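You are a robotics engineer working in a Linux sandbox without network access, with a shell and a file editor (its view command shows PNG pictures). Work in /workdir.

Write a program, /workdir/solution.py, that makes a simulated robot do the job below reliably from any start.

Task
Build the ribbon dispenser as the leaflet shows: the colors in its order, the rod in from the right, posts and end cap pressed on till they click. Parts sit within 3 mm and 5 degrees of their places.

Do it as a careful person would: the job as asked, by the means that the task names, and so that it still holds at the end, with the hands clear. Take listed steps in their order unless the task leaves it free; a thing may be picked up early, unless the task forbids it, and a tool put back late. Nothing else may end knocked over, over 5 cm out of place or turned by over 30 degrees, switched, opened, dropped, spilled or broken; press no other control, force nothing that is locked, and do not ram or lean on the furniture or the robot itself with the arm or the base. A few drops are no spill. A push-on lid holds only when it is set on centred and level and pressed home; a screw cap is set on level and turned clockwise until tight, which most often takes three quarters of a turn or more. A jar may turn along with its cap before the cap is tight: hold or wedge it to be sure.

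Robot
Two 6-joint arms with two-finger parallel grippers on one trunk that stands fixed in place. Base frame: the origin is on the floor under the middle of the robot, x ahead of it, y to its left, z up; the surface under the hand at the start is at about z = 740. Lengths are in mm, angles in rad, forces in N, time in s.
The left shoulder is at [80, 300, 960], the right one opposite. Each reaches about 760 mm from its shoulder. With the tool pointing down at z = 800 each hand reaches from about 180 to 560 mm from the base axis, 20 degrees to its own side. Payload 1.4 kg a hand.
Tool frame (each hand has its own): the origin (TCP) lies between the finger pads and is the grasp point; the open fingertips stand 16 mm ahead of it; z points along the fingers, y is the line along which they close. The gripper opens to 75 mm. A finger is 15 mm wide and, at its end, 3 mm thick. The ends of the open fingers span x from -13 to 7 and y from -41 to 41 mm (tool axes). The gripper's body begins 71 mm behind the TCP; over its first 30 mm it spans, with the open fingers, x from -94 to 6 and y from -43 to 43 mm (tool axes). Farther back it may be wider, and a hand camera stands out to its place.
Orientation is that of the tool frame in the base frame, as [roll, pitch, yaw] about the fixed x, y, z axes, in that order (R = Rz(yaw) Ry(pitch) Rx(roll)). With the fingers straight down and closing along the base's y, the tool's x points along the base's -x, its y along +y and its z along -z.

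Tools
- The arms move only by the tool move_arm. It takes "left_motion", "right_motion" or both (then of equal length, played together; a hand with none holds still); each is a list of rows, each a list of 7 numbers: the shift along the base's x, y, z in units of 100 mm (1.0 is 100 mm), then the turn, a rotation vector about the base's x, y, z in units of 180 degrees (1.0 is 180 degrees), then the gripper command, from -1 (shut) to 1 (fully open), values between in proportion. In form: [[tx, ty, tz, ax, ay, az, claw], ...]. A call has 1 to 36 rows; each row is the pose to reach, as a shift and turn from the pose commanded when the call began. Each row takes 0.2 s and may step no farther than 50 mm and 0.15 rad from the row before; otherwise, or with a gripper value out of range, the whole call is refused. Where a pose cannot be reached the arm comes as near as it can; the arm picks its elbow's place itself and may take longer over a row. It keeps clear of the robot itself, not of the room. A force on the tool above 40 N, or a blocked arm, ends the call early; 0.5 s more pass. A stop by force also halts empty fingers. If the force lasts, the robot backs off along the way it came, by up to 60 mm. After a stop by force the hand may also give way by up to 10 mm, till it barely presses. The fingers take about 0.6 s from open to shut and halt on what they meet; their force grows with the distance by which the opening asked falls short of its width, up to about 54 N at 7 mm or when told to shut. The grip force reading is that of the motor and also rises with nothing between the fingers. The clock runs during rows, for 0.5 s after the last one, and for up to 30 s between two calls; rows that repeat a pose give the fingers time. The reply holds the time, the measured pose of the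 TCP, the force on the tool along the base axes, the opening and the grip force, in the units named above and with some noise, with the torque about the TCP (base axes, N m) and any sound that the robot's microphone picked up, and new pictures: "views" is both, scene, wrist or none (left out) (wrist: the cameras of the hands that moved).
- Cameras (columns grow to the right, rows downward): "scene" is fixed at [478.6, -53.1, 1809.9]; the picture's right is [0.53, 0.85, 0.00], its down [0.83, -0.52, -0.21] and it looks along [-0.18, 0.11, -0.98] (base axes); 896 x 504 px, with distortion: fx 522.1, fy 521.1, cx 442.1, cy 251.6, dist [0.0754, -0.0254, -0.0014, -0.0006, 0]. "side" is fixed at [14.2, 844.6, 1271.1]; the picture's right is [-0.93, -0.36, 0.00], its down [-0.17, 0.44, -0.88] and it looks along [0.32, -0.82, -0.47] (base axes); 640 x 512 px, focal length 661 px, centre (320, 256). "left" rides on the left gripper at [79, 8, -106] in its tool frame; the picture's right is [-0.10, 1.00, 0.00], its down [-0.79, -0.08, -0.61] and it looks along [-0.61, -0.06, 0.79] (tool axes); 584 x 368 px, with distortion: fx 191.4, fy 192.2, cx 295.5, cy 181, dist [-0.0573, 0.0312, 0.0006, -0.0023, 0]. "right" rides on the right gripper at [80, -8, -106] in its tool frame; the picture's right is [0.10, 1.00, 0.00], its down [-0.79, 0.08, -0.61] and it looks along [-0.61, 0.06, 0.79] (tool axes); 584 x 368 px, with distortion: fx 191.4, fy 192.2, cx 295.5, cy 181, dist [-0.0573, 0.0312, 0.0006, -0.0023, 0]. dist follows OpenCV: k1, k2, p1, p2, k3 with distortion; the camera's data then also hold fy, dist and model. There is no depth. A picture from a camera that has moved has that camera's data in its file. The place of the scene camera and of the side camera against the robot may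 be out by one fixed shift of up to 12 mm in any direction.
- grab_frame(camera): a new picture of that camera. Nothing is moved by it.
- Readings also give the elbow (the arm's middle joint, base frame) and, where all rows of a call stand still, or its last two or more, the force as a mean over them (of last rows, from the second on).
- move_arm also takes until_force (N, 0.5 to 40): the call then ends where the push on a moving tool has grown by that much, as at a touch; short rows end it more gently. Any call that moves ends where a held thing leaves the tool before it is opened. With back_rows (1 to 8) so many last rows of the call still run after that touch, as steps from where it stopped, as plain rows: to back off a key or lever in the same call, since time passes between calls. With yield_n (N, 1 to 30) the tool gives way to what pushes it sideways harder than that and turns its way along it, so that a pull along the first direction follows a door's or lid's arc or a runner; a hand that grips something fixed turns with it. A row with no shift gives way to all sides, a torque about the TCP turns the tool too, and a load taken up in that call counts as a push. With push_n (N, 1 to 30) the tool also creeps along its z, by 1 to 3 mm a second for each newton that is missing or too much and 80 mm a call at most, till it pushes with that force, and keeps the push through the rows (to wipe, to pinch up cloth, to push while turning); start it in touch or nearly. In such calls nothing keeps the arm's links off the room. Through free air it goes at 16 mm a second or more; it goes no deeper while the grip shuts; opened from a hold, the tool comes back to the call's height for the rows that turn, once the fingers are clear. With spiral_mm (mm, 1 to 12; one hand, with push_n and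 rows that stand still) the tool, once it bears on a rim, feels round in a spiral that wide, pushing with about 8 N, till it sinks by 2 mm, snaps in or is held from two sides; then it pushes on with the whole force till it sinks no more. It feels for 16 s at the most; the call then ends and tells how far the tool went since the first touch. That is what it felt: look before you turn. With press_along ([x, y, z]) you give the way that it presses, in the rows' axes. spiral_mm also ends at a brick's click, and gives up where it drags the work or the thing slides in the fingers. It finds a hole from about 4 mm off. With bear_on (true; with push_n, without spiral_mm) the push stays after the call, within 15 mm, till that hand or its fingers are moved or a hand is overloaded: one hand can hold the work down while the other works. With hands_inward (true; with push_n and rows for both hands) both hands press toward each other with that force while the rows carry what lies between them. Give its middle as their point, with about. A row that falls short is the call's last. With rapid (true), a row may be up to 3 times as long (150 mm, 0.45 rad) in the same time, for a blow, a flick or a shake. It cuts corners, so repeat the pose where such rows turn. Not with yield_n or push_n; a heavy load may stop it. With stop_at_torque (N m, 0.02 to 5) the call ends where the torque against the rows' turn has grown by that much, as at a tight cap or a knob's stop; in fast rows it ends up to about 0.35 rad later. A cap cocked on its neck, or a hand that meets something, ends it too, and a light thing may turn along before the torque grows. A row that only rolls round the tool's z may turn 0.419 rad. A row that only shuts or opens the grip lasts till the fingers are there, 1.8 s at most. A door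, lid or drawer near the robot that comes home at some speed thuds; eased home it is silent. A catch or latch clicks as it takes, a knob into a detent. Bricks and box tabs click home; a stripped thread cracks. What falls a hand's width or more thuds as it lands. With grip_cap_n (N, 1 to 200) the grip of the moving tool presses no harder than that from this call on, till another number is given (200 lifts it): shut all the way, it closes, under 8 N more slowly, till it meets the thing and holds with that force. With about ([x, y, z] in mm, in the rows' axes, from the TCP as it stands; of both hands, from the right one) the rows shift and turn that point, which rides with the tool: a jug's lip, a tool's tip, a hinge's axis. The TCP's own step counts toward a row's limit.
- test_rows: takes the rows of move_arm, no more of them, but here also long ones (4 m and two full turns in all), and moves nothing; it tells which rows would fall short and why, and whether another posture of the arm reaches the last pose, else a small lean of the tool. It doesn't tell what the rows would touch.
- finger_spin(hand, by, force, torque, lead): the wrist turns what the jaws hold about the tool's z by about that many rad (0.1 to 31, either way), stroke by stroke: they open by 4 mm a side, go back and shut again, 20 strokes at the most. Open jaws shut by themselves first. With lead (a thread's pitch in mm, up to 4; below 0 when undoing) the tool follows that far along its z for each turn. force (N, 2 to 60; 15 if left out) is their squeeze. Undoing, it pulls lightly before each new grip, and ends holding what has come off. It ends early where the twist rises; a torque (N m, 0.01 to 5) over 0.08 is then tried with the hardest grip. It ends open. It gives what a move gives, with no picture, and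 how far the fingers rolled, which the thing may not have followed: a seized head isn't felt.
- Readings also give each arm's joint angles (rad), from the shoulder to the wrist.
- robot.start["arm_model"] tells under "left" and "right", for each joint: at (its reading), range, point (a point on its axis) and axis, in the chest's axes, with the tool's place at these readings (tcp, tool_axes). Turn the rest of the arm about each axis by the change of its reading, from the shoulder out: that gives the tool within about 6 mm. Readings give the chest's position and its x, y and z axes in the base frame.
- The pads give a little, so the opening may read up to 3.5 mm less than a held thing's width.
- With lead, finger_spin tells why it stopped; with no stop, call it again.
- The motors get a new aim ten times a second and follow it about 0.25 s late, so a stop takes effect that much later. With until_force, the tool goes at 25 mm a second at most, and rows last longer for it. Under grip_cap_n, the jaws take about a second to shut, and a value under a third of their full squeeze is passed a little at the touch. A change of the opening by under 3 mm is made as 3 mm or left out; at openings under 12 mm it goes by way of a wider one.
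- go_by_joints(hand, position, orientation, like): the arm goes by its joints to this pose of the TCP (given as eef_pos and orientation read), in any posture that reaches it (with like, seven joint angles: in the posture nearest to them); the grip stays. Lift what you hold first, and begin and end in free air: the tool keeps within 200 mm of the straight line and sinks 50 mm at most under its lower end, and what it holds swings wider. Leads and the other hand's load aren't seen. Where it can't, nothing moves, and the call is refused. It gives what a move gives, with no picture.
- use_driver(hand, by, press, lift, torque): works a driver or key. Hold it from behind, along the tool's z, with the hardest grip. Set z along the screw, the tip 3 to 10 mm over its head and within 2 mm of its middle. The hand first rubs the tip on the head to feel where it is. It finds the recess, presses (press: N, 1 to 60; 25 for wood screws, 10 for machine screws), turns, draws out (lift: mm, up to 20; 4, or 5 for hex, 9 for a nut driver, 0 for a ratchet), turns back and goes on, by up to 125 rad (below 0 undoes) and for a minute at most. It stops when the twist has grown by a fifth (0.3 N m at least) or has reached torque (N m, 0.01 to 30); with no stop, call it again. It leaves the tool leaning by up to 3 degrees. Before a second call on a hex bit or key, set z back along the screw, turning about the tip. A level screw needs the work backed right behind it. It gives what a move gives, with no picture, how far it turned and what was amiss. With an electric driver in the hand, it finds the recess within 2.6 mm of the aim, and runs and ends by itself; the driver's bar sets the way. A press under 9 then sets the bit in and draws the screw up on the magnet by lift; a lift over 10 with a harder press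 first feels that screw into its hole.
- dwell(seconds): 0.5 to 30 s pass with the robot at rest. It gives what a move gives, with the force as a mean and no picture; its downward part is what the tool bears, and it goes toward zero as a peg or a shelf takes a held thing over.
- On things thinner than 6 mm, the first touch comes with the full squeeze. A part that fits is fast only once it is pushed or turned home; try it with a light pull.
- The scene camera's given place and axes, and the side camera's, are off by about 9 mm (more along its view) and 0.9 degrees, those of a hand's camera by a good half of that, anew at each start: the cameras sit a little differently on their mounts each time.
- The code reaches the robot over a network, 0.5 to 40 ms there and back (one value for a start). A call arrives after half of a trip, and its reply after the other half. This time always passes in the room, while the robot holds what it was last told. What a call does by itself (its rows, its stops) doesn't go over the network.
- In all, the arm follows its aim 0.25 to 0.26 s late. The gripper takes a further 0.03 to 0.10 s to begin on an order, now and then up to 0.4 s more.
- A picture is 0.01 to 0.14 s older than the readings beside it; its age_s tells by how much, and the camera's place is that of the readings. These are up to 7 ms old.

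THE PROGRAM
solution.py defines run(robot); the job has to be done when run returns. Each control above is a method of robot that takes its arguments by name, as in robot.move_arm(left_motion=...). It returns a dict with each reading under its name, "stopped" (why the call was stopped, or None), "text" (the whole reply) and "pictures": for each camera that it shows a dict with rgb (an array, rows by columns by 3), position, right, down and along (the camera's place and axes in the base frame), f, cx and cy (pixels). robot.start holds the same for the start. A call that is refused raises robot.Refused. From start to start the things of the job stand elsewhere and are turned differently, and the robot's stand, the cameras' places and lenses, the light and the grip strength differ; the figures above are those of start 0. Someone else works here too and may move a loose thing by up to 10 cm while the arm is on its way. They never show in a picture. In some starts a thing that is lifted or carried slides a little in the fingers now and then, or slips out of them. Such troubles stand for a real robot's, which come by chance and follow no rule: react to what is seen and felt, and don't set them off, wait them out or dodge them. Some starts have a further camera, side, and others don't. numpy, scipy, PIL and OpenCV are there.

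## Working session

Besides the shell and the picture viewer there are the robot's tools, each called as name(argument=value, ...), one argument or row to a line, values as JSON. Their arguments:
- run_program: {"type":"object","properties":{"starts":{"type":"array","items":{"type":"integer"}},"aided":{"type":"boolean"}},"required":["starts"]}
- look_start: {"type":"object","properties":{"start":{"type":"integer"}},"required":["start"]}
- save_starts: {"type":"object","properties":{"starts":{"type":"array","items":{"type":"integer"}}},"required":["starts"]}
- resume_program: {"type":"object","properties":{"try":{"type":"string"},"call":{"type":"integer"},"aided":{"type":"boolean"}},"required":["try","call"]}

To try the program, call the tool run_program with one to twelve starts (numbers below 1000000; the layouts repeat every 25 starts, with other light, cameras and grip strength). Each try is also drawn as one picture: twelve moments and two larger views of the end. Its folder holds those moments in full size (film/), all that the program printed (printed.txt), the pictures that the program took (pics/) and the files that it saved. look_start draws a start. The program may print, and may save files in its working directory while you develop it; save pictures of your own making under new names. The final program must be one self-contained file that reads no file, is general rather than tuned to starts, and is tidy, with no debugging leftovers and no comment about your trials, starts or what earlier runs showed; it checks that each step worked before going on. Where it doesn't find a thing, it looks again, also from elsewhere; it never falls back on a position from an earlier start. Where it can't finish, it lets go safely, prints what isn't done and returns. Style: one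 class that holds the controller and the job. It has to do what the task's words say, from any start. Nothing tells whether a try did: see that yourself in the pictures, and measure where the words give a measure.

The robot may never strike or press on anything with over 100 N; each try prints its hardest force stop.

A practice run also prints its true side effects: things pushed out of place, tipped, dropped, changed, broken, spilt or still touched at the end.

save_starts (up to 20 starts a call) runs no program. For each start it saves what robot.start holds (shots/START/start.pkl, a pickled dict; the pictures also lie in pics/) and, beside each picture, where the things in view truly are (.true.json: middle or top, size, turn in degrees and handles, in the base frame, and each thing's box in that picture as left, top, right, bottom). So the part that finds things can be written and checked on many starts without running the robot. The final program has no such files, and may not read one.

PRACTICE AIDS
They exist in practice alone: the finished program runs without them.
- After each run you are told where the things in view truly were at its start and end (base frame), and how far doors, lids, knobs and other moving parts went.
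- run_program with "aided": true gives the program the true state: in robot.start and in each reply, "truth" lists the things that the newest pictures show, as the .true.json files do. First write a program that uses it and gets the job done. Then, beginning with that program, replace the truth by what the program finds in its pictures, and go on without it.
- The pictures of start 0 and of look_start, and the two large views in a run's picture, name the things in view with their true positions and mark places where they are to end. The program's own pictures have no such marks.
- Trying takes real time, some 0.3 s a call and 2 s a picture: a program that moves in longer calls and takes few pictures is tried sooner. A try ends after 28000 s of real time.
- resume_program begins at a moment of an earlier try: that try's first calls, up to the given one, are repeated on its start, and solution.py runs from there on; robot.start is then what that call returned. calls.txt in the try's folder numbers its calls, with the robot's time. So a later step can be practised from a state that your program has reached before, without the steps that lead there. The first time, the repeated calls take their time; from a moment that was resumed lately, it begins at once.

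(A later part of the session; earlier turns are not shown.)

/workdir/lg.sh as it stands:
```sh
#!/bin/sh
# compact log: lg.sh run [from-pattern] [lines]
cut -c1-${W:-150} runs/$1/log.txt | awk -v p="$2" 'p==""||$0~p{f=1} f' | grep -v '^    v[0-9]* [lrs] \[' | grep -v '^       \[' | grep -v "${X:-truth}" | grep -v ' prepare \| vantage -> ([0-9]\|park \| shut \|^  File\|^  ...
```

```bash
cd /workdir && X=zzz W=170 ./lg.sh 030_start23 "^4[0-9] .* fit" 90
```

```text
45 85s fit divider
  plan -> (left <0 0 21|90 0 0> 6 <409 78 806|-2 0 0> None) 0.1s
45 85s take left divider <0 0 21|90 0 0> 6 16
   ! 51 heard: thud | stopped in row 14 (left hand): the held thing left the tool
HALT stopped in row 14 (left hand): the held thing left the tool
54 101s fit divider
    v14 find1 divider False [408.9 128.3 865.3] z [-0.0, 0.0, 1.0] x [-0.0, -1.0, 0.0] 1.3s [0] []
    v15 find1 divider True [386.5 153.2 793. ] z [-0.81, -0.59, -0.0] x [0.0, 0.0, -1.0] 1.4s [6, 0] []
58 109s pinpoint divider
    v18 find3 divider False [386.5 153.3 793. ] z [-0.81, -0.59, -0.0] x [0.0, 0.0, -1.0] 3.3s [95, 0] [12, 90]
    v19 find1 divider False [386.7 153.3 793. ] z [-0.81, -0.59, -0.0] x [0.0, 0.0, -1.0] 1.3s [0] []
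    v20 find1 divider False [386.7 153.3 793. ] z [-0.81, -0.59, -0.0] x [0.0, 0.0, -1.0] 0.7s [1, 0] []
    v21 find1 divider False [386.7 153.3 793. ] z [-0.81, -0.59, -0.0] x [0.0, 0.0, -1.0] 1.2s [0] []
    v22 find1 divider False [386.6 153.3 793. ] z [-0.81, -0.59, -0.0] x [0.0, 0.0, -1.0] 1.1s [0] []
    v23 find1 divider True [572.6  11.6 770.9] z [-0.1, 0.0, 0.99] x [-0.99, 0.04, -0.1] 1.4s [10, 9, 0] []
75 164s pinpoint divider
    v26 find3 divider False [572.5  11.3 770.9] z [-0.1, 0.0, 0.99] x [-0.99, 0.04, -0.1] 2.0s [0, -50, -109] [12, 90]
    v27 find1 divider True [402.6 167.8 769.2] z [1.0, -0.06, -0.01] x [-0.01, -0.01, -1.0] 1.4s [34, 33, 0] []
85 195s pinpoint divider
    v30 find3 divider True [400.8 167.7 769.6] z [1.0, 0.02, 0.09] x [0.09, 0.14, -0.99] 3.7s [46, 0] [12, 90]
  plan -> (left <-14 2 0|0 -180 -90> 62 <237 163 757|3 -10 0> <235 163 743|-86 90 0>) 2.1s
93 223s take left divider <-14 2 0|0 -180 -90> 62
HALT the divider is not where it was
95 235s fit divider
95 235s pinpoint divider
    v34 find3 divider False [400.8 167.7 769.6] z [1.0, 0.02, 0.09] x [0.09, 0.14, -0.99] 3.6s [0] [12, 90]
    v35 find1 divider False [400.8 167.7 769.6] z [1.0, 0.02, 0.09] x [0.09, 0.14, -0.99] 1.2s [0] []
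    v36 find1 divider False [400.8 167.7 769.6] z [1.0, 0.02, 0.09] x [0.09, 0.14, -0.99] 1.6s [0] []
    v37 find1 divider False [400.8 167.7 769.6] z [1.0, 0.02, 0.09] x [0.09, 0.14, -0.99] 1.4s [0] []
    v38 find1 divider False [400.8 167.7 769.6] z [1.0, 0.02, 0.09] x [0.09, 0.14, -0.99] 1.3s [0] []
    v39 find1 divider False [400.8 167.7 769.6] z [1.0, 0.02, 0.09] x [0.09, 0.14, -0.99] 1.4s [0] []
    v40 find1 divider False [400.8 167.7 769.6] z [1.0, 0.02, 0.09] x [0.09, 0.14, -0.99] 0.7s [0] []
    v41 find1 divider False [400.8 167.7 769.6] z [1.0, 0.02, 0.09] x [0.09, 0.14, -0.99] 1.2s [0] []
    v42 find1 divider False [400.8 167.7 769.6] z [1.0, 0.02, 0.09] x [0.09, 0.14, -0.99] 1.1s [0] []
    v43 find1 divider False [400.8 167.7 769.6] z [1.0, 0.02, 0.09] x [0.09, 0.14, -0.99] 1.2s [0] []
    v44 find1 divider False [400.8 167.7 769.6] z [1.0, 0.02, 0.09] x [0.09, 0.14, -0.99] 1.6s [0, -11] []
    v45 find1 divider False [400.8 167.7 769.6] z [1.0, 0.02, 0.09] x [0.09, 0.14, -0.99] 1.5s [0] []
HALT the divider is nowhere to be seen
123 308s fit divider
    v46 find1 divider False [400.8 167.7 769.6] z [1.0, 0.02, 0.09] x [0.09, 0.14, -0.99] 1.2s [0] []
    v47 find1 divider True [384.7 153.8 792.8] z [-0.87, -0.49, -0.01] x [0.01, 0.0, -1.0] 1.3s [7, 0] []
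127 325s pinpoint divider
    v50 find3 divider False [384.8 153.8 792.8] z [-0.87, -0.49, -0.01] x [0.01, 0.0, -1.0] 4.1s [0] [12, 90]
    v51 find1 divider False [384.8 153.8 792.8] z [-0.87, -0.49, -0.01] x [0.01, 0.0, -1.0] 1.4s [0] []
    v52 find1 divider False [384.8 153.8 792.8] z [-0.87, -0.49, -0.01] x [0.01, 0.0, -1.0] 1.4s [0] []
    v53 find1 divider False [384.8 153.8 792.8] z [-0.87, -0.49, -0.01] x [0.01, 0.0, -1.0] 1.3s [0] []
    v54 find1 divider False [384.8 153.8 792.8] z [-0.87, -0.49, -0.01] x [0.01, 0.0, -1.0] 1.3s [0] []
    v55 find1 divider False [384.8 153.8 792.8] z [-0.87, -0.49, -0.01] x [0.01, 0.0, -1.0] 1.1s [2, 1, 0] []
    v56 find1 divider False [384.8 153.8 792.8] z [-0.87, -0.49, -0.01] x [0.01, 0.0, -1.0] 1.3s [0] []
    v57 find1 divider False [384.8 153.8 792.8] z [-0.87, -0.49, -0.01] x [0.01, 0.0, -1.0] 1.2s [0] []
    v58 find1 divider False [384.8 153.8 792.8] z [-0.87, -0.49, -0.01] x [0.01, 0.0, -1.0] 1.4s [0] []
    v59 find1 divider False [384.8 153.8 792.8] z [-0.87, -0.49, -0.01] x [0.01, 0.0, -1.0] 1.5s [0] []
150 384s fit divider
    v60 find1 divider False [384.8 153.8 792.8] z [-0.87, -0.49, -0.01] x [0.01, 0.0, -1.0] 1.3s [0] []
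    v61 find1 divider False [384.8 153.8 792.8] z [-0.87, -0.49, -0.01] x [0.01, 0.0, -1.0] 1.4s [0] []
    v62 find1 divider False [384.8 153.8 792.8] z [-0.87, -0.49, -0.01] x [0.01, 0.0, -1.0] 1.5s [0] []
    v63 find1 divider False [384.8 153.8 792.8] z [-0.87, -0.49, -0.01] x [0.01, 0.0, -1.0] 1.3s [0] []
    v64 find1 divider False [384.8 153.8 792.8] z [-0.87, -0.49, -0.01] x [0.01, 0.0, -1.0] 1.2s [0] []
    v65 find1 divider False [384.8 153.8 792.8] z [-0.87, -0.49, -0.01] x [0.01, 0.0, -1.0] 1.2s [0] []
    v66 find1 divider False [384.8 153.8 792.8] z [-0.87, -0.49, -0.01] x [0.01, 0.0, -1.0] 1.5s [0] []
    v67 find1 divider False [384.8 153.8 792.8] z [-0.87, -0.49, -0.01] x [0.01, 0.0, -1.0] 1.2s [3, 0] []
    v68 find1 divider False [384.8 153.8 792.8] z [-0.87, -0.49, -0.01] x [0.01, 0.0, -1.0] 1.0s [0] []
    v69 find1 divider False [384.8 153.8 792.8] z [-0.87, -0.49, -0.01] x [0.01, 0.0, -1.0] 1.4s [0] []
    v70 find1 divider False [384.8 153.8 792.8] z [-0.87, -0.49, -0.01] x [0.01, 0.0, -1.0] 1.3s [0] []
171 445s fit divider
    v71 find1 divider True [395.7 164.9 769. ] z [-0.03, 1.0, 0.02] x [0.02, 0.02, -1.0] 1.4s [34, 0] []
173 453s pinpoint divider
    v74 find3 divider True [406.2 175.  773.5] z [0.97, -0.15, -0.18] x [-0.19, -0.11, -0.97] 4.7s [73, 39, 30] [12, 90]
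  plan -> (left <-14 19 0|0 -180 90> 62 <488 269 757|4 0 0> <507 271 743|94 90 0>) 2.0s
180 471s take left divider <-14 19 0|0 -180 90> 62
HALT the fingers did not close on the divider
188 498s fit divider
188 498s pinpoint divider
    v78 find3 divider True [398.6 162.4 758. ] z [-0.04, -0.84, 0.54] x [-0.02, -0.54, -0.84] 3.9s [201, 160, 0] [12, 90]
  plan -> (left <-7 0 14|180 -40 0> 70 <252 120 785|64 -40 0> <249 114 771|64 -180 0>) 2.1s
197 525s take left divider <-7 0 14|180 -40 0> 70
202 541s set_down left <252 120 785|64 -40 0> <249 114 771|64 -180 0>
    v81 find1 divider False [251.  114.6 771. ] z [-0.01, -0.02, 1.0] x [-0.45, -0.9, -0.02] 0.9s [0] [39, 30]
  plan -> (left <0 0 21|90 0 0> 6 <410 77 806|-2 0 0> None) 0.1s
208 550s take left divider <0 0 21|90 0 0> 6 16
215 563s insert left divider <410 77 806|-2 0 0>
      off 36.8 [2.7 1.  0. ]
      off 18.0 [ 1.1 -0.4  0. ]
      off 15.1 [-0.  -0.3  0. ]
      off 5.4 [-0.4 -0.1  0. ]
      off 2.7 [0.2 0.7 0. ]
    misfit divider [-0.  0.  0.] [ 0.  -0.3 -0.1]
223 572s fit divider
  plan -> (left <0 0 21|90 0 0> 6 <407 35 806|-2 0 0> None) 0.0s
223 572s take left divider <0 0 21|90 0 0> 6 16
```

```bash
cd /workdir && grep -n "INJECT\|GAVE\|heard: thud\|stopped" runs/030_start23/log.txt | cut -c1-160 | head -20; grep -n "INJECT\|GAVE\|heard: thud\|stopped" runs/030_start3/log.txt | cut -c1-160 | head -20; cat tr.py; ls runs/030_start23 | head -5
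```

```text
66:   ! 51 heard: thud | stopped in row 14 (left hand): the held thing left the tool; the commanded pose is now the measured one
67:HALT stopped in row 14 (left hand): the held thing left the tool; the commanded pose is now the measured one
388:INJECTED at [242. 430. 831.] row 3 width 0.0
437:INJECTED at [430.  13. 896.] row 19 width 0.0
664:GAVE UP divider the divider is not where it was [('divider', array([486., 240., 743.]))]
678:INJECTED at [255.  42. 782.] row 23 width 0.0
74:INJECTED at [419.  71. 880.] row 14 width 0.0
398:GAVE UP divider the divider is not where it was [('divider', array([264.,  30., 771.]))]
406:   ! 342 heard: thud
407:INJECTED at [420. 139. 894.] row 12 width 0.0
"""tr.py run name-substring [from to] : true places per picture, only changes"""
import pickle,glob,sys,numpy as np
seen=[]
for f in sorted(glob.glob(f'runs/{sys.argv[1]}/snap*.pkl')):
    n=int(f[-7:-4])
    if len(sys.argv)>3 and not int(sys.argv[3])<=n<=int(sys.argv[4]): continue
    out=[]
    for t in pickle.load(open(f,'rb'))[3] or []:
        if sys.argv[2] in t['name'] and 'centre' in t:
            c=np.array(t['centre'])
            if not any(np.abs(c-p).max()<1.5 for p in seen): seen.append(c);out.append((c.astype(int).tolist(),t.get('yaw'),t.get('tilt')))
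    if out: print(n,*out)
calls.txt
film
film.png
log.txt
pics
```

```bash
cd /workdir && cat src/c_view.py src/c_wfind.py
```

```text
# ---------------------------------------------------------------- pictures

class Picture:
    """One picture with its lens, its camera and the hands that may show in it. `pose` is the camera's frame as the robot gave it."""

    def __init__(self, data, camera=None, hands=()):
        self.rgb, self.camera, self.hands = np.asarray(data["rgb"], np.float32), camera, list(hands)
        self.focal = np.array([data["f"], data.get("fy", data["f"])], float)
        self.centre = np.array([data["cx"], data["cy"]], float) - 0.5
        self.lens = np.array(data.get("dist", np.zeros(5)), float)
        self.size, self.tint = np.array(self.rgb.shape[1::-1]), None
        self.pose = frame(data["position"], squared(np.array([data["right"], data["down"], data["along"]]).T))
        corners = self.rays(np.array([(0, 0), (1, 0), (0, 1), (1, 1)]) * self.size)
        self.field = (corners[:, :2] / corners[:, 2:]).max(0), (corners[:, :2] / corners[:, 2:]).min(0)

    def freeze(self):
        """Keep the camera and the hands where they are now, so that the picture stays of use when the arms move on."""
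        self.camera, *self.hands = (Body(body.name, body.solids, body.pose) for body in [self.camera] + self.hands)
        return self

    def bend(self, xy):
        k1, k2, p1, p2, k3 = self.lens
        x, y = xy[..., 0], xy[..., 1]
        r = x * x + y * y
        g = 1 + r * (k1 + r * (k2 + r * k3))
        return np.stack([x * g + 2 * p1 * x * y + p2 * (r + 2 * x * x), y * g + p1 * (r + 2 * y * y) + 2 * p2 * x * y], -1)

    def pixels(self, Q):
        """Pixels of points in the camera's frame; those out of its field are held near its rim."""
        xy = Q[..., :2] / np.maximum(Q[..., 2:], 1e-3)
        return self.bend(np.clip(xy, 1.25 * self.field[1], 1.25 * self.field[0])) * self.focal + self.centre

    def rays(self, uv):
        """Unit rays through pixels, in the camera's frame."""
        aim = (np.asarray(uv, float) - self.centre) / self.focal
        xy = aim.copy()
        for _ in range(12):
            xy += 0.7 * (aim - self.bend(xy))
        return unit(np.concatenate([xy, np.ones_like(xy[..., :1])], -1))

    def project(self, points):
        """Pixels of points in the room."""
        return self.pixels(apply(inv(self.camera.pose), points))

    def trace(self, uv, bodies):
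        """What shows at some pixels: their rays in the room's axes, and all that `cast` tells."""
        rays = self.rays(uv) @ self.camera.pose[:3, :3].T
        return rays, *cast(bodies, self.camera.place, rays)

    def extent(self, part):
        """A measure of how large a part shows."""
        points = apply(part.pose, part.points)
        return np.sum(self.inside(self.project(points)) / np.linalg.norm(points - self.camera.place, axis=1))

    def inside(self, uv, margin=2):
        return np.all((uv >= margin) & (uv <= self.size - 1 - margin), -1)

    def read(self, uv, image=None):
        """Colours at an array (n, m, 2) of pixels."""
        return cv2.remap(self.rgb if image is None else image, uv.astype(np.float32), None, cv2.INTER_LINEAR,
                         borderMode=cv2.BORDER_REPLICATE)


class Body:
    """A thing, a hand or a camera. `local` is its frame in that of its parent; `glare` is by how much reflections shift its edges."""

    def __init__(self, name, solids=(), local=None, parent=None):
        self.name, self.solids, self.parent = name, list(solids), parent
        self.local = np.eye(4) if local is None else local
        self.state, self.lost, self.glare = None, False, 0.0

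    @property
    def pose(self):
        return self.local if self.parent is None else self.parent.pose @ self.local

    @property
    def place(self):
        return self.pose[:3, 3]

    def line(self):
        """The body and those that it rides on."""
        return [self] + ([] if self.parent is None else self.parent.line())

    def twists(self):
        """How each of the body's own unknowns moves it, as columns of twists about the origin."""
        return adjoint(self.pose)

    def correct(self, d):
        self.local = self.local @ nudge(d)


def cast(bodies, eye, rays):
    """What rays from one point meet first: distance, index of the body, material and the face's upward part."""
    with np.errstate(divide="ignore"):
        depth = np.where(rays[:, 2] < 0, (TABLE - eye[2]) / rays[:, 2], np.inf)
    owner = np.full(len(rays), -1)
    material = np.where(np.isfinite(depth), MATERIAL["table"], MATERIAL["unknown"])
    upward = np.ones(len(rays))
    for index, body in enumerate(bodies):
        M = body.pose
        start, local = M[:3, :3].T @ (eye - M[:3, 3]), rays @ M[:3, :3]
        for solid in body.solids:
            to = solid.middle - start
            spare = to @ to - solid.radius ** 2
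            near = np.flatnonzero(local @ to > np.sqrt(spare)) if spare > 0 else np.arange(len(rays))
            room = solid.offsets - solid.normals @ start
            front = np.flatnonzero(room < 0)
            if not len(near) or not len(front):
                continue
            slope = local[near] @ solid.normals.T
            enter = room[front] / np.minimum(slope[:, front], -1e-9)
            face, t = enter.argmax(1), enter.max(1)
            hit = (t < depth[near]) & np.all(slope * t[:, None] <= room + 1e-4, 1)
            where = near[hit]
            depth[where], owner[where], material[where] = t[hit], index, solid.material
            upward[where] = solid.normals[front[face[hit]]] @ M[2, :3]
    return depth, owner, material, upward


def expected_tint(material, upward):
    """Mean and spread of the colour of faces; those that look sideways get less light."""
    tint, spread = TINT[material].copy(), TINT_SPREAD[material].copy()
    aside = np.clip(1 - upward, 0, 1.2)
    tint[:, 0] -= 0.5 * aside ** 1.3
    spread = np.hypot(spread, aside[:, None] * (0.2, 0.03, 0.04))
    return tint, spread


class Edges:
    """Points on the edges of bodies as a camera should see them, with the change of colour across each.

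    Where the colours on the two sides are much alike, the edge is `vague`: any step in brightness will do.
    """

    def __init__(self, picture, bodies, scene, spacing=3.0):
        self.picture = picture
        to_eye = inv(picture.camera.pose)
        found = [self.outline(k, solid, to_eye @ body.pose, spacing) for k, body in enumerate(bodies) for solid in body.solids if solid.trust > 0]
        self.body, self.trust, self.girth, self.point, self.pixel, self.normal, far = (np.concatenate(part) for part in zip(*found))
        across = np.concatenate([self.pixel + s * self.normal for s in (0, -1.3, 1.3)])
        depth, owner, material, upward = (a.reshape(3, -1) for a in picture.trace(across, scene)[1:])
        (tint_a, spread_a), (tint_b, spread_b) = (expected_tint(material[s], upward[s]) for s in (1, 2))
        step, variance = tint_b - tint_a, spread_a ** 2 + spread_b ** 2 + 0.015 ** 2
        contrast = np.sqrt(np.sum(step ** 2 / variance, 1))
        own, streak = np.array([scene.index(b) for b in bodies])[self.body], self.girth > 0
        self.girth *= picture.focal[0] / far
        self.vague, self.outward = (contrast < 2.5) | streak, ((owner[1] == own).astype(float) - (owner[2] == own)) * ~streak
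        self.filter = np.where(self.vague[:, None], (2.0, 3.3, 1.4), (step / variance) @ TO_TINT / np.maximum(contrast, 1)[:, None] ** 2)
        self.trust *= np.where(streak, 1, np.clip(contrast / 4, 0.3, 1))
        clear = np.all((owner[1:] == own) | (depth[1:] > far - 3 - 0.03 * far), 0) & np.any(owner[1:] == own, 0) & (depth[0] > far - 0.6)
        marked = np.all(material[1:] != MATERIAL["unknown"], 0) & ((contrast > 1.3) | (material[1] != material[2]))
        self.keep(np.where(streak, owner[0] == own, clear & marked))

    def outline(self, k, solid, M, spacing):
        """Evenly spaced points on the outline and the creases of one solid, or on its core; its frame in the camera is M."""
        front = solid.normals @ inv(M)[:3, 3] > solid.offsets
        a, b = front[solid.face_a], front[solid.face_b]
        ends = solid.core if solid.girth else solid.ends[(a != b) | (a & b & solid.sharp)]
        cuts = np.ceil(np.linalg.norm(ends[:, 1] - ends[:, 0], axis=1) / 8).astype(int)
        edge = np.repeat(np.arange(len(ends)), cuts)
        step = (ends[edge, 1] - ends[edge, 0]) / cuts[edge, None]
        begin = ends[edge, 0] + step * (np.arange(len(edge)) - (np.cumsum(cuts) - cuts)[edge])[:, None]
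        near, far = (self.picture.pixels(apply(M, P)) for P in (begin, begin + step))
        length = np.linalg.norm(far - near, axis=1) * (self.picture.inside(near) | self.picture.inside(far))
        total = np.cumsum(length)
        marks = np.arange(spacing / 2, total[-1] if len(total) else 0, spacing)
        at = np.searchsorted(total, marks)
        point = begin[at] + step[at] * (1 - (total[at] - marks) / length[at])[:, None]
        seen = apply(M, point)
        pixel = self.picture.pixels(seen)
        along = unit(self.picture.pixels(apply(M, point + 0.02 * step[at])) - pixel)
        good = self.picture.inside(pixel, 4) & (seen[:, 2] > 15)
        n = good.sum()
        return (np.full(n, k), np.full(n, float(solid.trust)), np.full(n, solid.girth), point[good], pixel[good],
                along[good] @ np.array([[0, 1.0], [-1, 0]]), np.linalg.norm(seen[good], axis=1))

    def keep(self, which):
        for name, value in list(vars(self).items()):
            if isinstance(value, np.ndarray):
                setattr(self, name, value[which])

    def search(self, reach, count=4):
        """The best steps of the right colour, or streaks, within `reach` pixels of each point: their offsets and worth."""
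        end = np.ceil(reach + self.girth.max()) + 2
        s = np.arange(-end, end + 0.1, 0.5)
        line = self.pixel[:, None] + s[None, :, None] * self.normal[:, None]
        along = self.normal[:, None, ::-1] * (1, -1)
        colour = sum(self.picture.read(line + t * along) for t in (-1, 0, 1)) / 3 + 6
        s, mean = s[3:-3], (colour[:, 6:] + colour[:, :-6]) / 2
        wide = np.einsum("nsc,nc->ns", np.log(colour[:, 6:] / colour[:, :-6]), self.filter)
        slopes = np.array([np.einsum("nsc,nc->ns", (colour[:, 4 + i:len(s) + 4 + i] - colour[:, 2 + i:len(s) + 2 + i]) / mean, self.filter)
                           for i in (-1, 0, 1)])
        sign = np.where(self.vague[:, None], np.sign(slopes[1]), 1)
        response, strength = slopes * sign, np.minimum(wide * sign, 2.5 * slopes[1] * sign)
        if (streak := self.girth > 0).any():
            window = np.maximum(1 - ((s[:, None] - s) / (self.girth[streak, None, None] + 1.5)) ** 2, 0)
            rise, fall = (np.einsum("nij,nj->ni", window, np.maximum(k * slopes[1, streak] - 0.1, 0)) for k in (1, -1))
            strength[streak] = 0.5 * rise * fall / (rise + fall + 1e-6)
            response[:, streak] = [np.roll(strength[streak], k, 1) for k in (1, 0, -1)]
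        before, here, after = response
        peak = (here > before) & (here >= after) & self.picture.inside(line[:, 3:-3], 1)
        strength = np.where(peak, np.clip(strength, 0, 1), 0)
        fine = 0.25 * (before - after) / np.minimum(before - 2 * here + after, -1e-9)
        order = np.argsort(-strength * np.exp(-0.5 * (s / (2 * reach)) ** 2), 1)[:, :count]
        self.offset = np.take_along_axis(s + np.clip(fine, -0.25, 0.25), order, 1)
        self.worth = np.clip((np.take_along_axis(strength, order, 1) - 0.1 - 0.1 * self.vague[:, None]) / 0.45, 0, 1)

    def match(self, moved, width):
        """For points moved along their normals: the offset of the step that suits each best, and how well (0 to 1)."""
        suit = self.worth * np.exp(-0.5 * ((self.offset - moved[:, None]) / width) ** 2)
        best = suit.argmax(1)[:, None]
        return np.take_along_axis(self.offset, best, 1)[:, 0], np.take_along_axis(suit, best, 1)[:, 0]


# ---------------------------------------------------------------- finding things by their colour

def tints(picture, scene):
    """A picture's log colours against those of the table in it."""
    if picture.tint is not None:
        return picture.tint
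    logs = np.log(cv2.GaussianBlur(picture.rgb, (0, 0), 0.7) + 6) @ TO_TINT.T.astype(np.float32)
    uv = grid(*(np.arange(4, n - 4, 9) for n in picture.size)).astype(int)
    rays, depth, owner, _, _ = picture.trace(uv, scene)
    x, y, _ = (picture.camera.place + rays * np.minimum(depth, 1e4)[:, None]).T
    bare = (owner < 0) & (x > 250) & (x < 800) & (np.abs(y) < 560)
    sample = logs[uv[:, 1], uv[:, 0]][bare if bare.sum() > 20 else slice(None)][:1500]
    kin = np.exp(-0.5 * np.sum(((sample[:, None] - sample) / (0.25, 0.035, 0.035)) ** 2, 2))
    kin = kin[np.argmax(kin.sum(1) * np.exp(sample[:, 0]))]
    picture.tint = logs - kin @ sample / kin.sum()
    return picture.tint


def unlikeness(tint, material, upward=0.7):
    """The squared distance of colours from that of a material, in spreads that allow for shade and cast."""
    mean, spread = expected_tint(np.atleast_1d(material), np.atleast_1d(upward))
    return np.sum(((tint - mean) / np.hypot(spread, (0.3, 0.035, 0.04))) ** 2, -1)


def colour_gain(picture, part, others):
    """How much better a part accounts for the colours within its outline than what lies behind it, in squares of 3 pixels."""
    uv = picture.project(apply(part.pose, part.points))
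    pitch = max(np.sqrt(np.prod(np.ptp(uv, axis=0)) / 1200), 1.0)
    uv = grid(*(np.arange(low, high + 1, pitch) for low, high in zip(uv.min(0), uv.max(0))))
    uv = uv[picture.inside(uv)]
    if not len(uv):
        return 0.0
    tint = picture.read(uv[None], tints(picture, others))[0]
    _, far, _, *behind = picture.trace(uv, others)
    _, near, owner, *own = picture.trace(uv, [part])
    gain = np.minimum(unlikeness(tint, *behind), 10) - np.minimum(unlikeness(tint, *own), 10)
    return gain[(owner == 0) & (near < far)].sum() / 10 * (pitch / 3) ** 2


def coloured(picture, material, scene):
    """The pixels of a material's colour that the scene does not account for."""
    tint = tints(picture, scene)
    misfit = unlikeness(tint, material)
    v, u = np.nonzero(misfit < 7)
    *_, behind, upward = picture.trace(np.c_[u, v], scene)
    mask = np.zeros(misfit.shape, np.uint8)
    mask[v, u] = (misfit[v, u] < unlikeness(tint[v, u], behind, upward) - 2) & (behind != MATERIAL["hand"])
    return cv2.morphologyEx(mask, cv2.MORPH_OPEN, np.ones((2, 2)))


def outlined(picture, scene):
    """The pixels on edges where the scene has a plain face."""
    light = cv2.GaussianBlur(tints(picture, scene)[..., 0], (0, 0), 0.7)
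    slope = np.stack(np.gradient(light)[::-1], -1)
    v, u = np.nonzero(np.linalg.norm([slope, slope - cv2.GaussianBlur(slope, (0, 0), 4)], axis=-1).min(0) > 0.018)
    sides = [np.array(picture.trace(np.c_[u, v] + s * unit(slope[v, u]), scene)[2:]) for s in (-4, 0, 4)]
    mask = np.zeros(light.shape, np.uint8)
    mask[v, u] = np.all(np.ptp(sides, axis=0) < 0.1, 0) & (sides[1][1] < MATERIAL["hand"]) & (sides[1][2] > 0.9)
    return cv2.morphologyEx(mask, cv2.MORPH_OPEN, np.ones((2, 2)))


def patches(picture, material, scene):
    """Patches in which a thing of some material may lie: each one's rays and the height under it."""
    masks = [(coloured(picture, material, scene), 3)]
    if material in (MATERIAL["white"], MATERIAL["steel"]):
        masks.append((outlined(picture, scene), 7))
    for mask, bridge in masks:
        v, u = np.nonzero(mask)
        rays, depth, *_ = picture.trace(np.c_[u, v], scene)
        x, y, z = (picture.camera.place + rays * np.minimum(depth, 1e4)[:, None]).T
        mask[v, u] = (x > 150) & (x < 950) & (np.abs(y) < 780)
        count, labels = cv2.connectedComponents(cv2.dilate(mask, np.ones((bridge, bridge))))
        label = (labels * mask)[v, u]
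        for k in 1 + np.flatnonzero(np.bincount(label, minlength=count)[1:] > 9):
            yield rays[label == k], np.percentile(z[label == k], 30)


def guesses(picture, part, scene):
    """Frames in which a part would fill the patches of its colour, the likeliest first."""
    outline = np.concatenate([s.points for s in part.solids if s.material == part.solids[0].material])
    start, found = picture.camera.place, []
    for rays, floor in patches(picture, part.solids[0].material, scene):
        for stance in part.stances:
            level = floor + np.mean(apply(stance, outline)[:, 2])
            spots = (start + rays * (level - start[2]) / rays[:, 2:])[:, :2]
            middle, _, angle = cv2.minAreaRect(spots.astype(np.float32))
            for yaw in angle * DEG + part.bearings(stance):
                M = flat((*middle, floor), yaw)
                sight = apply(M @ stance, outline) - start
                shape = (start + sight * (level - start[2]) / sight[:, 2:])[:, :2] @ M[:2, :2]
                size = np.ptp(shape, axis=0)
                low, high = np.percentile(spots @ M[:2, :2], (0.3, 99.7), 0) - (shape.min(0), shape.max(0))
                if np.all((high - low > -0.65 * size) & (high - low < 1.2 * size + 10)):
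                    ways = [(a, b) if abs(b - a) > 10 + 0.05 * s else ((a + b) / 2,) for a, b, s in zip(low, high, size)]
                    found += [(np.sum(np.abs(high - low) / (size + 10)), M @ frame((*d, 0)) @ stance) for d in grid(*ways)]
    return [M for _, M in sorted(found, key=lambda guess: guess[0])]


def ribbon_order(picture, scene, places):
    """The ribbon colour at each of four sets of points, or None where the picture leaves a doubt."""
    uv = picture.project(places)
    tint = picture.read(uv, tints(picture, scene))[..., 1:]
    hues = TINT[[MATERIAL[colour] for colour in RIBBONS], 1:]
    strength = np.minimum(np.linalg.norm(tint, axis=-1) / 0.3, 1) * picture.inside(uv)
    votes = np.mean(strength[..., None] * np.exp(8 * (unit(tint) @ unit(hues).T - 1)), 1)
    ranked = sorted((votes[range(4), order].sum(), order) for order in itertools.permutations(range(4)))
    return [RIBBONS[k] for k in ranked[-1][1]] if ranked[-1][0] - ranked[-2][0] > 0.25 else None


def find_leaflet(picture):
    """The frame in which the leaflet's print matches a picture best, and how well (0 to 1)."""
    best, score = np.array([650.0, 30.0, -np.pi / 2]), 0.0
    scale = picture.focal[0] / np.linalg.norm(picture.camera.place - (*best[:2], TABLE))
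    light = np.log(picture.rgb.min(2) + 20)
    dark = np.minimum(cv2.morphologyEx(light, cv2.MORPH_BLACKHAT, np.ones((int(75 * scale) | 1,) * 2)), 0.8)
    dark = np.maximum(dark - cv2.morphologyEx(dark, cv2.MORPH_OPEN, np.ones((int(25 * scale) | 1,) * 2)) / 2, 0)
    for pitch, steps in ((16.0, (15, 22, 6)), (10.0, (3, 3, 3)), (6.0, (3, 3, 3))):
        u, v = grid(spaced(-200, 200, pitch * 1.3), spaced(15, 290, pitch * 1.3)).T
        ink = sum(shade * np.clip(0.5 + np.minimum(u - a, b - u) / pitch, 0, 1) * np.clip(0.5 + np.minimum(v - c, d - v) / pitch, 0, 1)
                  for a, b, c, d, shade in SHEET_PRINT)
        step = np.array([pitch, pitch, pitch / 160]) * (pitch / 16)
        trials = best + grid(*(np.arange(-n, n + 1) for n in steps)) * step
        turned = np.exp(1j * trials[:, 2:]) * (on_sheet(u, v)[:, :2] @ (1, 1j)) + trials[:, :2] @ [[1], [1j]]
        points = np.stack(np.broadcast_arrays(turned.real, turned.imag, TABLE + on_sheet(u, v)[:, 2]), -1)
        uv = picture.project(points)
        seen, shade = picture.inside(uv), picture.read(uv, cv2.GaussianBlur(dark, (0, 0), 0.4 * pitch * scale))
        count = seen.sum(1, keepdims=True) + 1
        a, b = (seen * (w - np.sum(w * seen, 1, keepdims=True) / count) for w in (ink, shade))
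        match = np.sum(a * b, 1) / np.sqrt((np.sum(a * a, 1) + 0.5) * (np.sum(b * b, 1) + 0.5)) * seen.mean(1) ** 0.2
        best, score = trials[match.argmax()], match.max()
    return flat((*best[:2], TABLE), best[2]), score
```

```bash
cd /workdir && cat src/d_belief.py
```

```text
# ---------------------------------------------------------------- where things are

FEW_EDGES = 5


class Arm(Body):
    """A hand. Its frame follows from the motors' readings and the arm's faults, which the pictures tell.

    The faults: six joint offsets, six joint sags per N m, the mount's shift and turn, and a rest in the tool's axes.
    """

    USUAL = np.r_[np.array([0, 5, -1, 8, 0, 0, 0, 0.7, 0.4, 8.7, 15, 0]) / 1000, 0, 0, 0, 0, -0.0142, 0, np.zeros(6)]
    REST = sigma(0.42, 0.09)
    SPREAD = np.r_[np.array([6, 9, 9, 48, 22, 28, 0.01, 0.5, 0.8, 3, 3, 0.01]) / 1000, sigma(1.3, (0.15, 0.25, 0.03)), REST]
    BACKLASH = np.array([2.1, 0.3, 0.1, 0.5, 0.5, 0.6]) / 1000

    def __init__(self, name, side):
        super().__init__(name, palm_shape())
        self.side, self.shoulder = side, frame((60.0, 300.0 * side, 960.0))
        self.fingers = [Body("finger", finger_shape(s), parent=self) for s in (-1, 1)]
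        self.camera = Body(name, parent=self)
        self.faults, self.slack = self.USUAL.copy(), np.zeros(6)
        self.q = joints(side, frame((430.0, 320.0 * side, 850.0), TOOL_DOWN))
        middle, points, axes = chain(side, self.q)
        self.levers = np.cross(axes, middle[:3, 3] - points).T
        self.faults[12:15] = middle[:3, 3] - self.tool(self.q)[:3, 3]
        self.local = self.tool(self.q)
        self.usual, self.spread = self.faults.copy(), self.prior()
        self.width, self.opening, self.views = 75.0, 75.0, 0
        self.held, self.seat, self.grasp, self.mishaps = None, None, 0.0, 0
        self.command, self.heading, self.astray = self.q, np.zeros(6), False
        self.aim, self.load = self.q, np.zeros(6)
        self.droop, self.friction = np.zeros(6), np.array([3, 10, 5, 3, 4, 5]) / 1000

    def prior(self):
        """The faults' covariance: together they leave the TCP nearly right in the middle of the work space."""
        tie = np.eye(24)
        tie[12:15] -= (adjoint(frame(-self.place)) @ self.twists())[:3]
        tie[12:15, 12:15], tie[12:15, 18:] = np.eye(3), 0
        return tie @ np.diag(self.SPREAD ** 2) @ tie.T

    def oddness(self):
        """How unlikely the faults are that the arm is thought to have; about 20 is to be expected."""
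        return (self.faults - self.usual) @ np.linalg.solve(self.spread, self.faults - self.usual)

    def bend(self, q):
        """By how much the joints truly differ from the readings q."""
        return self.faults[:6] + self.faults[6:12] * gravity_torques(self.side, q) - self.BACKLASH * self.slack

    def mount(self):
        return self.shoulder @ nudge(self.faults[12:18]) @ inv(self.shoulder)

    def shortfall(self, q):
        """The readings make up for the joints' offsets by a shift that fades as the arm stretches. Gives what is lost of it."""
        shift, fold = -self.levers @ self.faults[:6], q[..., 2] - ELBOW_STRAIGHT
        swing, lean = q[..., 0], q[..., 1] + fold / 2
        outward = np.sin(lean) * (np.cos(swing) * shift[0] + np.sin(swing) * shift[1]) + np.cos(lean) * shift[2]
        return 1.25 * np.clip(1 - 22 * fold / (np.abs(outward) + 1e-6), 0, 1)[..., None] * shift

    def tool(self, q):
        return shifted(self.mount() @ chain(self.side, q + self.bend(q))[0] @ nudge(self.faults[18:]), -self.shortfall(q))

    def unsagged(self, frames, rounds):
        """The joint readings for one tool frame or an array of them, apart from the joints' sag."""
        frames, lost = inv(self.mount()) @ frames @ inv(nudge(self.faults[18:])), 0
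        for _ in range(rounds):
            q = joints(self.side, shifted(frames, lost)) - self.faults[:6]
            lost = self.shortfall(q)
            if not lost.any():
                break
        return q

    def readings_for(self, M):
        """The joint readings at which the tool truly is at M, or as near to it as the limits allow."""
        q = self.unsagged(M, 7)
        return np.clip(q + self.faults[:6] - self.bend(q), JOINT_LOW + (0, 0, 0.4, 0, 0, 0), JOINT_HIGH)

    def room(self, frames):
        """For an array of tool frames: the angle left to the nearest limit. Below 0 a frame is out of reach."""
        q = self.unsagged(frames, 3)
        return np.minimum(np.minimum(q - JOINT_LOW, JOINT_HIGH - q).min(-1), (q[..., 2] - ELBOW_STRAIGHT - 0.35) / 2)

    def twists(self):
        _, points, axes = chain(self.side, self.q + self.bend(self.q))
        turns = adjoint(self.mount()) @ np.vstack([np.cross(points, axes).T, axes.T])
        return np.hstack([turns, turns * gravity_torques(self.side, self.q), adjoint(self.shoulder), adjoint(self.local)])

    def correct(self, d):
        self.faults += d
        self.local = self.tool(self.q)

    def yielding(self, q, wrench):
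        """By how much the command has to lead the joints q for the TCP to give a force (N) and a torque (N m)."""
        M, points, axes = chain(self.side, q)
        torques = np.cross(axes, M[:3, 3] - points) @ wrench[:3] / 1000 + axes @ wrench[3:]
        return torques * (1 / JOINT_STIFFNESS + self.faults[6:12])

    def balls(self, q):
        """The arm at readings q as balls: rows of x, y, z and radius."""
        M, points, axes = chain(self.side, q)
        links = np.concatenate([np.linspace(a, b, 5) for a, b in zip(points[1:4], points[2:5])] + [[points[4] + 55 * axes[4]]])
        return np.r_[np.c_[links, np.full(len(links), 48.0)], np.c_[apply(M, HAND_BALLS[:, :3]), HAND_BALLS[:, 3]]]

    def set_width(self, width):
        self.width = width
        for finger, s in zip(self.fingers, (-1, 1)):
            finger.local = frame((0, s * width / 2, 0))


class Belief:
    """An extended Kalman filter over the frames of bodies, fed by the edges that pictures show."""

    def __init__(self):
        self.cov, self.bodies = np.zeros((0, 0)), []
        self.random = np.random.default_rng(0)

    def add(self, body, cov):
        n = len(self.cov)
        body.state = slice(n, n + len(cov))
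        self.cov = np.pad(self.cov, (0, len(cov)))
        self.cov[n:, n:] = cov
        self.bodies.append(body)

    def put(self, body, pose, parent=None):
        """Forget where the body was: it is now just at `pose`, and rides on `parent`."""
        if body.state is None:
            self.add(body, np.zeros((6, 6)))
        body.parent, body.local = parent, pose if parent is None else inv(parent.pose) @ pose
        self.cov[body.state], self.cov[:, body.state] = 0, 0

    def forget(self, arm):
        """Start afresh on an arm's faults and its camera's mount."""
        arm.correct(arm.usual - arm.faults)
        self.cov[arm.state], self.cov[:, arm.state] = 0, 0
        self.cov[arm.state, arm.state], arm.views = arm.spread, 0
        self.loosen(arm.camera, sigma((4.5, 4.5, 8), 0.4))

    def loosen(self, body, spread):
        """Add to the doubt about a body's frame: six standard deviations, or a matrix whose columns are such motions."""
        spread = np.diag(spread) if spread.ndim == 1 else spread
        self.cov[body.state, body.state][-6:, -6:] += spread @ spread.T

    def copy(self):
        return self.cov.copy(), [(b, b.parent, b.local, b.faults.copy() if isinstance(b, Arm) else None) for b in self.bodies]

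    def restore(self, copy):
        self.cov = copy[0].copy()
        for body, body.parent, body.local, faults in copy[1]:
            if faults is not None:
                body.faults = faults.copy()

    def moved(self, arm, q):
        """An arm has new readings; the part of its error that no fault explains is partly a new one."""
        keep = np.exp(-np.abs(q - arm.q).sum() / 0.6)
        rest = slice(arm.state.stop - 6, arm.state.stop)
        self.cov[rest] *= keep
        self.cov[:, rest] *= keep
        self.loosen(arm, arm.REST * np.sqrt(1 - keep ** 2) * (1 + np.linalg.norm(arm.shortfall(q)) / 3))
        arm.faults[18:] *= keep
        arm.slack = np.clip(arm.slack + (q - arm.q) / 0.003, -1, 1)
        arm.q = q
        arm.local = arm.tool(q)

    def motion(self, body, against):
        """How the unknowns move a body against another, in the body's axes."""
        T = np.zeros((6, len(self.cov)))
        for sign, end in ((1, body), (-1, against)):
            for link in end.line():
                if link.state is not None:
                    T[:, link.state] += sign * link.twists()
        return adjoint(inv(body.pose)) @ T

    def doubt(self, body, against):
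        H = self.motion(body, against)
        return np.sqrt(np.diag(H @ self.cov @ H.T))

    def fuse(self, body, camera, local):
        """Take in that a body's frame in a camera's is `local`, unless that is too unlikely. Gives whether it was taken in."""
        before, total = self.copy(), np.zeros(len(self.cov))
        for _ in range(3):
            H = self.motion(body, camera)
            miss, S = gap(body.pose, camera.pose @ local) + H @ total, H @ self.cov @ H.T + np.diag(sigma(1.5, 0.4) ** 2)
            gain = self.cov @ H.T @ np.linalg.inv(S)
            total += self.correct(gain @ miss - total)
        if likely := miss @ np.linalg.solve(S, miss) < 25:
            self.cov -= gain @ S @ gain.T
        else:
            self.restore(before)
        return likely

    def correct(self, step):
        for body in self.bodies:
            body.correct(step[body.state])
        return step

    def see(self, picture, bodies, scene, least=0.5, limit=30.0):
        """Fit bodies to a picture, within `limit` pixels. Gives the share of their edges that was found, and how many show.

        A fit with a share below `least` is taken back.
        """
        before, total = None, np.zeros(len(self.cov))
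        for _ in range(5):
            edges = Edges(picture, bodies, scene)
            if edges.trust.sum() < FEW_EDGES:
                share = 0.0
                break
            before = before or self.copy()
            J, H, noise = self.linearise(edges, bodies)
            S, mean = H @ self.cov @ H.T + noise, -H @ total
            reach = min(2 + 2.5 * np.sqrt(np.percentile(np.sum(J @ S * J, 1), 80)), limit)
            edges.search(reach)
            z, info, pull, share = self.best_fit(edges, J, S, mean, reach)
            gain = self.cov @ H.T @ np.linalg.inv(np.eye(len(S)) + info @ S)
            total += self.correct(gain @ (pull - info @ mean) - total)
            shift = np.sqrt(np.mean((J @ z) ** 2))
            if shift < 0.7 and reach < 8:
                break
            limit = min(3 + shift / 3, 7.0, limit)
        if share >= least:
            self.cov -= gain @ info @ (H @ self.cov)
            self.cov = (self.cov + self.cov.T) / 2
        elif before:
            self.restore(before)
        return share, edges.trust.sum()

    def confirm(self, picture, part, scene, slack, least=0.5):
        """As `see`, for a part that may have shifted by `slack` since it was last seen; that takes a share above `least`."""
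        before = self.copy()
        near = self.see(picture, [part], scene)
        if near[0] > 0.8 or near[1] < FEW_EDGES:
            return near
        after = self.copy()
        self.restore(before)
        self.loosen(part, slack)
        far = self.see(picture, [part], scene)
        if far[0] > max(0.4 + 0.6 * near[0], least):
            return far
        self.restore(after)
        return near

    def linearise(self, edges, bodies):
        """Per body seven numbers: its motion against the camera, and how much fatter than its shape it looks.

        J takes them to the edge points' moves, H takes the unknowns to them, and `noise` is what this view adds.
        """
        camera, J, H, noise = edges.picture.camera, np.zeros((len(edges.point), 7 * len(bodies))), [], []
        for k, body in enumerate(bodies):
            own, M = edges.body == k, inv(camera.pose) @ body.pose
            point, normal = edges.point[own], edges.normal[own]
            seen = apply(M, point)
            slope = np.stack([np.sum((edges.picture.pixels(seen + 0.01 * M[:3, i]) - edges.pixel[own]) * normal, 1) / 0.01
                              for i in range(3)], 1)
            J[own, 7 * k:7 * k + 7] = np.c_[slope, np.cross(point, slope), edges.outward[own]]
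            H += [self.motion(body, camera), np.zeros((1, len(self.cov)))]
            blur, size = 0.08 + 0.15 * np.linalg.norm(M[:3, 3]) / edges.picture.focal[0] + body.glare, max(s.radius for s in body.solids)
            depth = np.r_[inv(M)[:3, 3] * body.glare / size, np.zeros(4)]
            noise.append(np.diag([blur] * 3 + [blur / size] * 3 + [0.25]) ** 2 + np.outer(depth, depth))
        return J, np.vstack(H), block_diag(*noise)

    def best_fit(self, edges, J, S, mean, reach):
        """The likeliest motion z of the bodies, with the information that the edges give and the share of them found."""
        firm, weight = np.linalg.inv(S), edges.trust
        begins, first = [np.zeros(len(S))], reach / 2
        if reach > 7:
            first = max(reach / 5, 1.5)
            draws = self.random.standard_normal((400, len(S))) @ np.linalg.cholesky(S).T
            few = self.random.permutation(len(J))[:120]
            miss = (edges.offset[few] - (draws @ J[few].T)[..., None]) / first
            merit = (edges.worth[few] * np.exp(-0.5 * miss ** 2)).max(2) @ weight[few]
            begins += list(draws[np.argsort(-merit)[:8]])
        fits = []
        for z in begins:
            for width in np.geomspace(first, 0.8, 7):
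                offset, suit = edges.match(J @ z, width)
                firmness = weight * suit / (0.75 * width) ** 2
                info, pull = J.T @ (J * firmness[:, None]), J.T @ (firmness * offset)
                z = np.linalg.solve(info + firm, pull + firm @ mean)
            found = edges.match(J @ z, 1.0)[1] @ weight
            fits.append((found - 0.25 * (z - mean) @ firm @ (z - mean), z, info, pull, found / weight.sum()))
        return max(fits, key=lambda fit: fit[0])[1:]
```

```bash
cd /workdir && sed -n 388,664p runs/030_start23/log.txt | cut -c1-150 | grep -v "^    v[0-9]* [lrs] \[.*[0-9] $\|vantage\|park\|^       \[" | sed 's/yaw //g; s/lean //g; s/side //g' | awk '!s[$0]++' | grep -v "find1 divider False" | head -90; python3 tr.py 030_start23 divider | tail -22
```

```text
INJECTED at [242. 430. 831.] row 3 width 0.0
HALT injected drop
262 634s fit divider
    v96 find1 divider True [242.9 425.3 779.2] z [-0.01, 0.01, 1.0] x [-0.18, 0.98, -0.01] 1.1s [69, 0] []
264 636s pinpoint divider
    v99 find3 divider True [242.8 424.8 779. ] z [-0.0, 0.01, 1.0] x [-0.19, 0.98, -0.01] 4.7s [796, 792, 791] [12, 90]
270 652s prepare divider divider
  plan -> (left <0 1 20|-90 10 0> 6 <404 -6 805|-2 10 0> None) 0.0s
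270 652s take left divider <0 1 20|-90 10 0> 6 16
    shut 5.5 51.0
277 670s insert left divider <404 -6 805|-2 10 0>
      off 37.6 [3.1 0.4 0. ] F [0.3 0.1 0.7]
      off 16.6 [-1.9  1.4  0. ] F [-1.   0.1  0.5]
      off 13.7 [-1.4  1.4  0. ] F [-0.5 -0.8 -1. ]
      off 11.7 [-1.3 -0.4  0. ] F [ 0.7 -1.1  5.4]
      off 14.6 [-0.9 -1.3  0. ] F [ 0.1 -0.4  0.4]
      off 11.4 [-1.2 -0.9  0. ] F [ 0.3 -0.8  0.1]
      off 5.8 [-0.4 -0.4  0. ] F [0.1 0.  1.2]
      off -0.1 [-0.4 -0.8  0. ] F [-0.8  0.2  0.7]
    misfit divider [-0.1  0.  -0. ] [-0. -0. -0.] doubt [0.2 0.3 0.3 0.5 0.3 0.3]
298 698s fit divider
298 698s prepare divider divider
  plan -> (left <0 -1 20|90 10 0> 6 <402 -48 805|-2 10 0> None) 0.1s
298 698s take left divider <0 -1 20|90 10 0> 6 16
    shut 5.4 51.1
INJECTED at [430.  13. 896.] row 19 width 0.0
308 717s fit divider
    v114 find1 divider True [514.  157.5 743.1] z [0.41, -0.91, -0.01] x [-0.01, 0.0, -1.0] 1.4s [8, 7, 5] []
317 743s pinpoint divider
    v117 find3 divider True [515.  156.9 742.6] z [0.42, -0.91, 0.0] x [-0.0, -0.01, -1.0] 2.7s [16, 3, 0] [12, 90]
325 767s prepare divider divider
  plan -> (left <-14 0 5|0 90 0> 70 <244 62 757|67 0 0> <242 57 743|67 90 0>) 1.8s
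325 767s take left divider <-14 0 5|0 90 0> 70
    shut 69.0 50.7
331 782s set_down left <244 62 757|67 0 0> <242 57 743|67 90 0>
    v120 l [divi] base8 divi8 divi9 divi8 divi8 MISSED divider
HALT the divider is not where it was
337 793s fit divider
    v121 find1 divider True [241.1  59.6 743. ] z [0.37, 0.93, -0.0] x [0.0, -0.0, -1.0] 1.2s [10, 0, -2] []
340 800s pinpoint divider
    v124 find3 divider True [240.9  60.1 743. ] z [0.37, 0.93, -0.01] x [-0.01, -0.01, -1.0] 4.3s [56, 55, 54] [12, 90]
348 824s prepare divider divider
  plan -> (right <-14 0 5|0 90 0> 70 None None) 2.1s
348 824s take right divider <-14 0 5|0 90 0> 70
    shut 69.0 51.3
354 840s put_aright True
354 840s set_down right <249 -35 785|84 29 24> <243 -31 771|84 120 24> True
359 849s pinpoint divider
    v129 find3 divider True [242.7 -28.7 742.8] z [0.17, 0.98, -0.01] x [-0.01, -0.01, -1.0] 4.3s [62, 54, 51] [12, 90]
  plan -> (left <-14 15 0|0 -180 90> 62 <220 41 757|-8 -14 0> <235 39 743|81 90 0>) 2.2s
367 867s take left divider <-14 15 0|0 -180 90> 62
    shut 60.8 51.0
372 880s set_down left <220 41 757|-8 -14 0> <235 39 743|81 90 0>
    v132 l [divi] rod 8 spoo9 bar7 divi8 divi8 MISSED divider
378 887s fit divider
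    v133 find1 divider True [235.6  39.2 743.1] z [0.15, 0.99, -0.0] x [0.01, -0.0, -1.0] 1.2s [6, 0, -2] []
381 895s pinpoint divider
    v136 find3 divider True [235.8  40.  742.9] z [0.16, 0.99, -0.0] x [-0.0, -0.0, -1.0] 4.5s [58, 49, 4] [12, 90]
390 926s prepare divider divider
  plan -> (left <-12 0 13|0 59 0> 70 <254 60 784|-102 59 0> <251 47 771|77 -180 0>) 2.1s
390 926s take left divider <-12 0 13|0 59 0> 70
    shut 69.1 51.3
395 946s set_down left <254 60 784|-102 59 0> <251 47 771|77 -180 0>
    v139 find1 divider True [243.4  11.9 742.8] z [-0.21, -0.98, 0.0] x [-0.01, -0.0, -1.0] 0.9s [66, 42, 38] [4]
    v139 l [divi] base7 rod 7 rod5 divi8 bar7 divi8 end 9 divi9 divi3 divi2 MISSED divider
402 960s fit divider
402 960s pinpoint divider
    v142 find3 divider True [243.7  12.1 742.9] z [-0.21, -0.98, 0.0] x [-0.0, -0.0, -1.0] 4.3s [56, 55, 48] [12, 90]
411 984s prepare divider divider
  plan -> (left <-14 0 0|0 -180 -90> 62 <300 592 757|23 0 0> <300 592 743|113 90 0>) 2.0s
411 984s take left divider <-14 0 0|0 -180 -90> 62
    shut 60.8 51.2
417 1005s set_down left <300 592 757|23 0 0> <300 592 743|113 90 0>
    v145 l [divi] spoo9 yell6 purp7 divi6 divi7 MISSED divider
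423 1017s fit divider
    v146 find1 divider True [299.3 591.6 742.9] z [0.42, -0.91, 0.0] x [0.0, -0.0, -1.0] 1.1s [11, 0, -3] []
426 1023s pinpoint divider
    v149 find3 divider True [299.2 591.9 743. ] z [0.41, -0.91, -0.0] x [-0.0, -0.0, -1.0] 3.4s [54, 51, 48] [12, 90]
432 1036s prepare divider divider
  plan -> (left <-14 0 6|180 -90 0> 70 <228 578 757|5 0 0> <234 578 743|-174 90 0>) 1.6s
432 1036s take left divider <-14 0 6|180 -90 0> 70
    shut 69.0 51.1
437 1048s set_down left <228 578 757|5 0 0> <234 578 743|-174 90 0>
    v152 l [divi] spoo8 purp8 pink7 gree6 divi8 MISSED divider
443 1057s fit divider
    v153 find1 divider True [233.2 577.  743.1] z [-1.0, -0.08, 0.0] x [-0.0, 0.01, -1.0] 1.1s [9, 0, -4] []
446 1064s pinpoint divider
    v156 find3 divider True [232.5 577.2 742.9] z [-1.0, -0.08, -0.01] x [0.01, 0.0, -1.0] 3.9s [15, 14, 13] [12, 90]
452 1074s prepare divider divider
  plan -> (left <-12 0 13|0 59 0> 70 <228 570 784|-11 59 0> <241 568 771|168 -180 0>) 1.8s
101 ([404, -8, 823], -93.0, 0)
102 ([403, -5, 813], -93.0, 0)
104 ([406, -3, 801], -93.0, 0)
106 ([404, -4, 799], -93.0, 0)
108 ([405, -5, 785], -93.0, 0)
110 ([514, 158, 743], 116.0, 90)
119 ([241, 62, 759], -48.0, 90)
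120 ([241, 62, 743], -111.0, 90)
126 ([241, -31, 788], -61.0, 63)
127 ([242, -27, 743], -99.0, 90)
131 ([234, 41, 758], -90.0, 89)
132 ([236, 42, 743], -98.0, 90)
138 ([250, 49, 785], 78.0, 0)
139 ([243, 14, 743], 79.0, 90)
144 ([300, 595, 761], -116.0, 90)
145 ([300, 593, 743], 115.0, 90)
151 ([234, 579, 760], -179.0, 91)
152 ([233, 578, 743], 6.0, 90)
158 ([241, 569, 785], 169.0, 0)
159 ([278, 562, 743], 171.0, 90)
165 ([485, 239, 768], 89.0, 90)
166 ([485, 241, 743], 97.0, 90)
```

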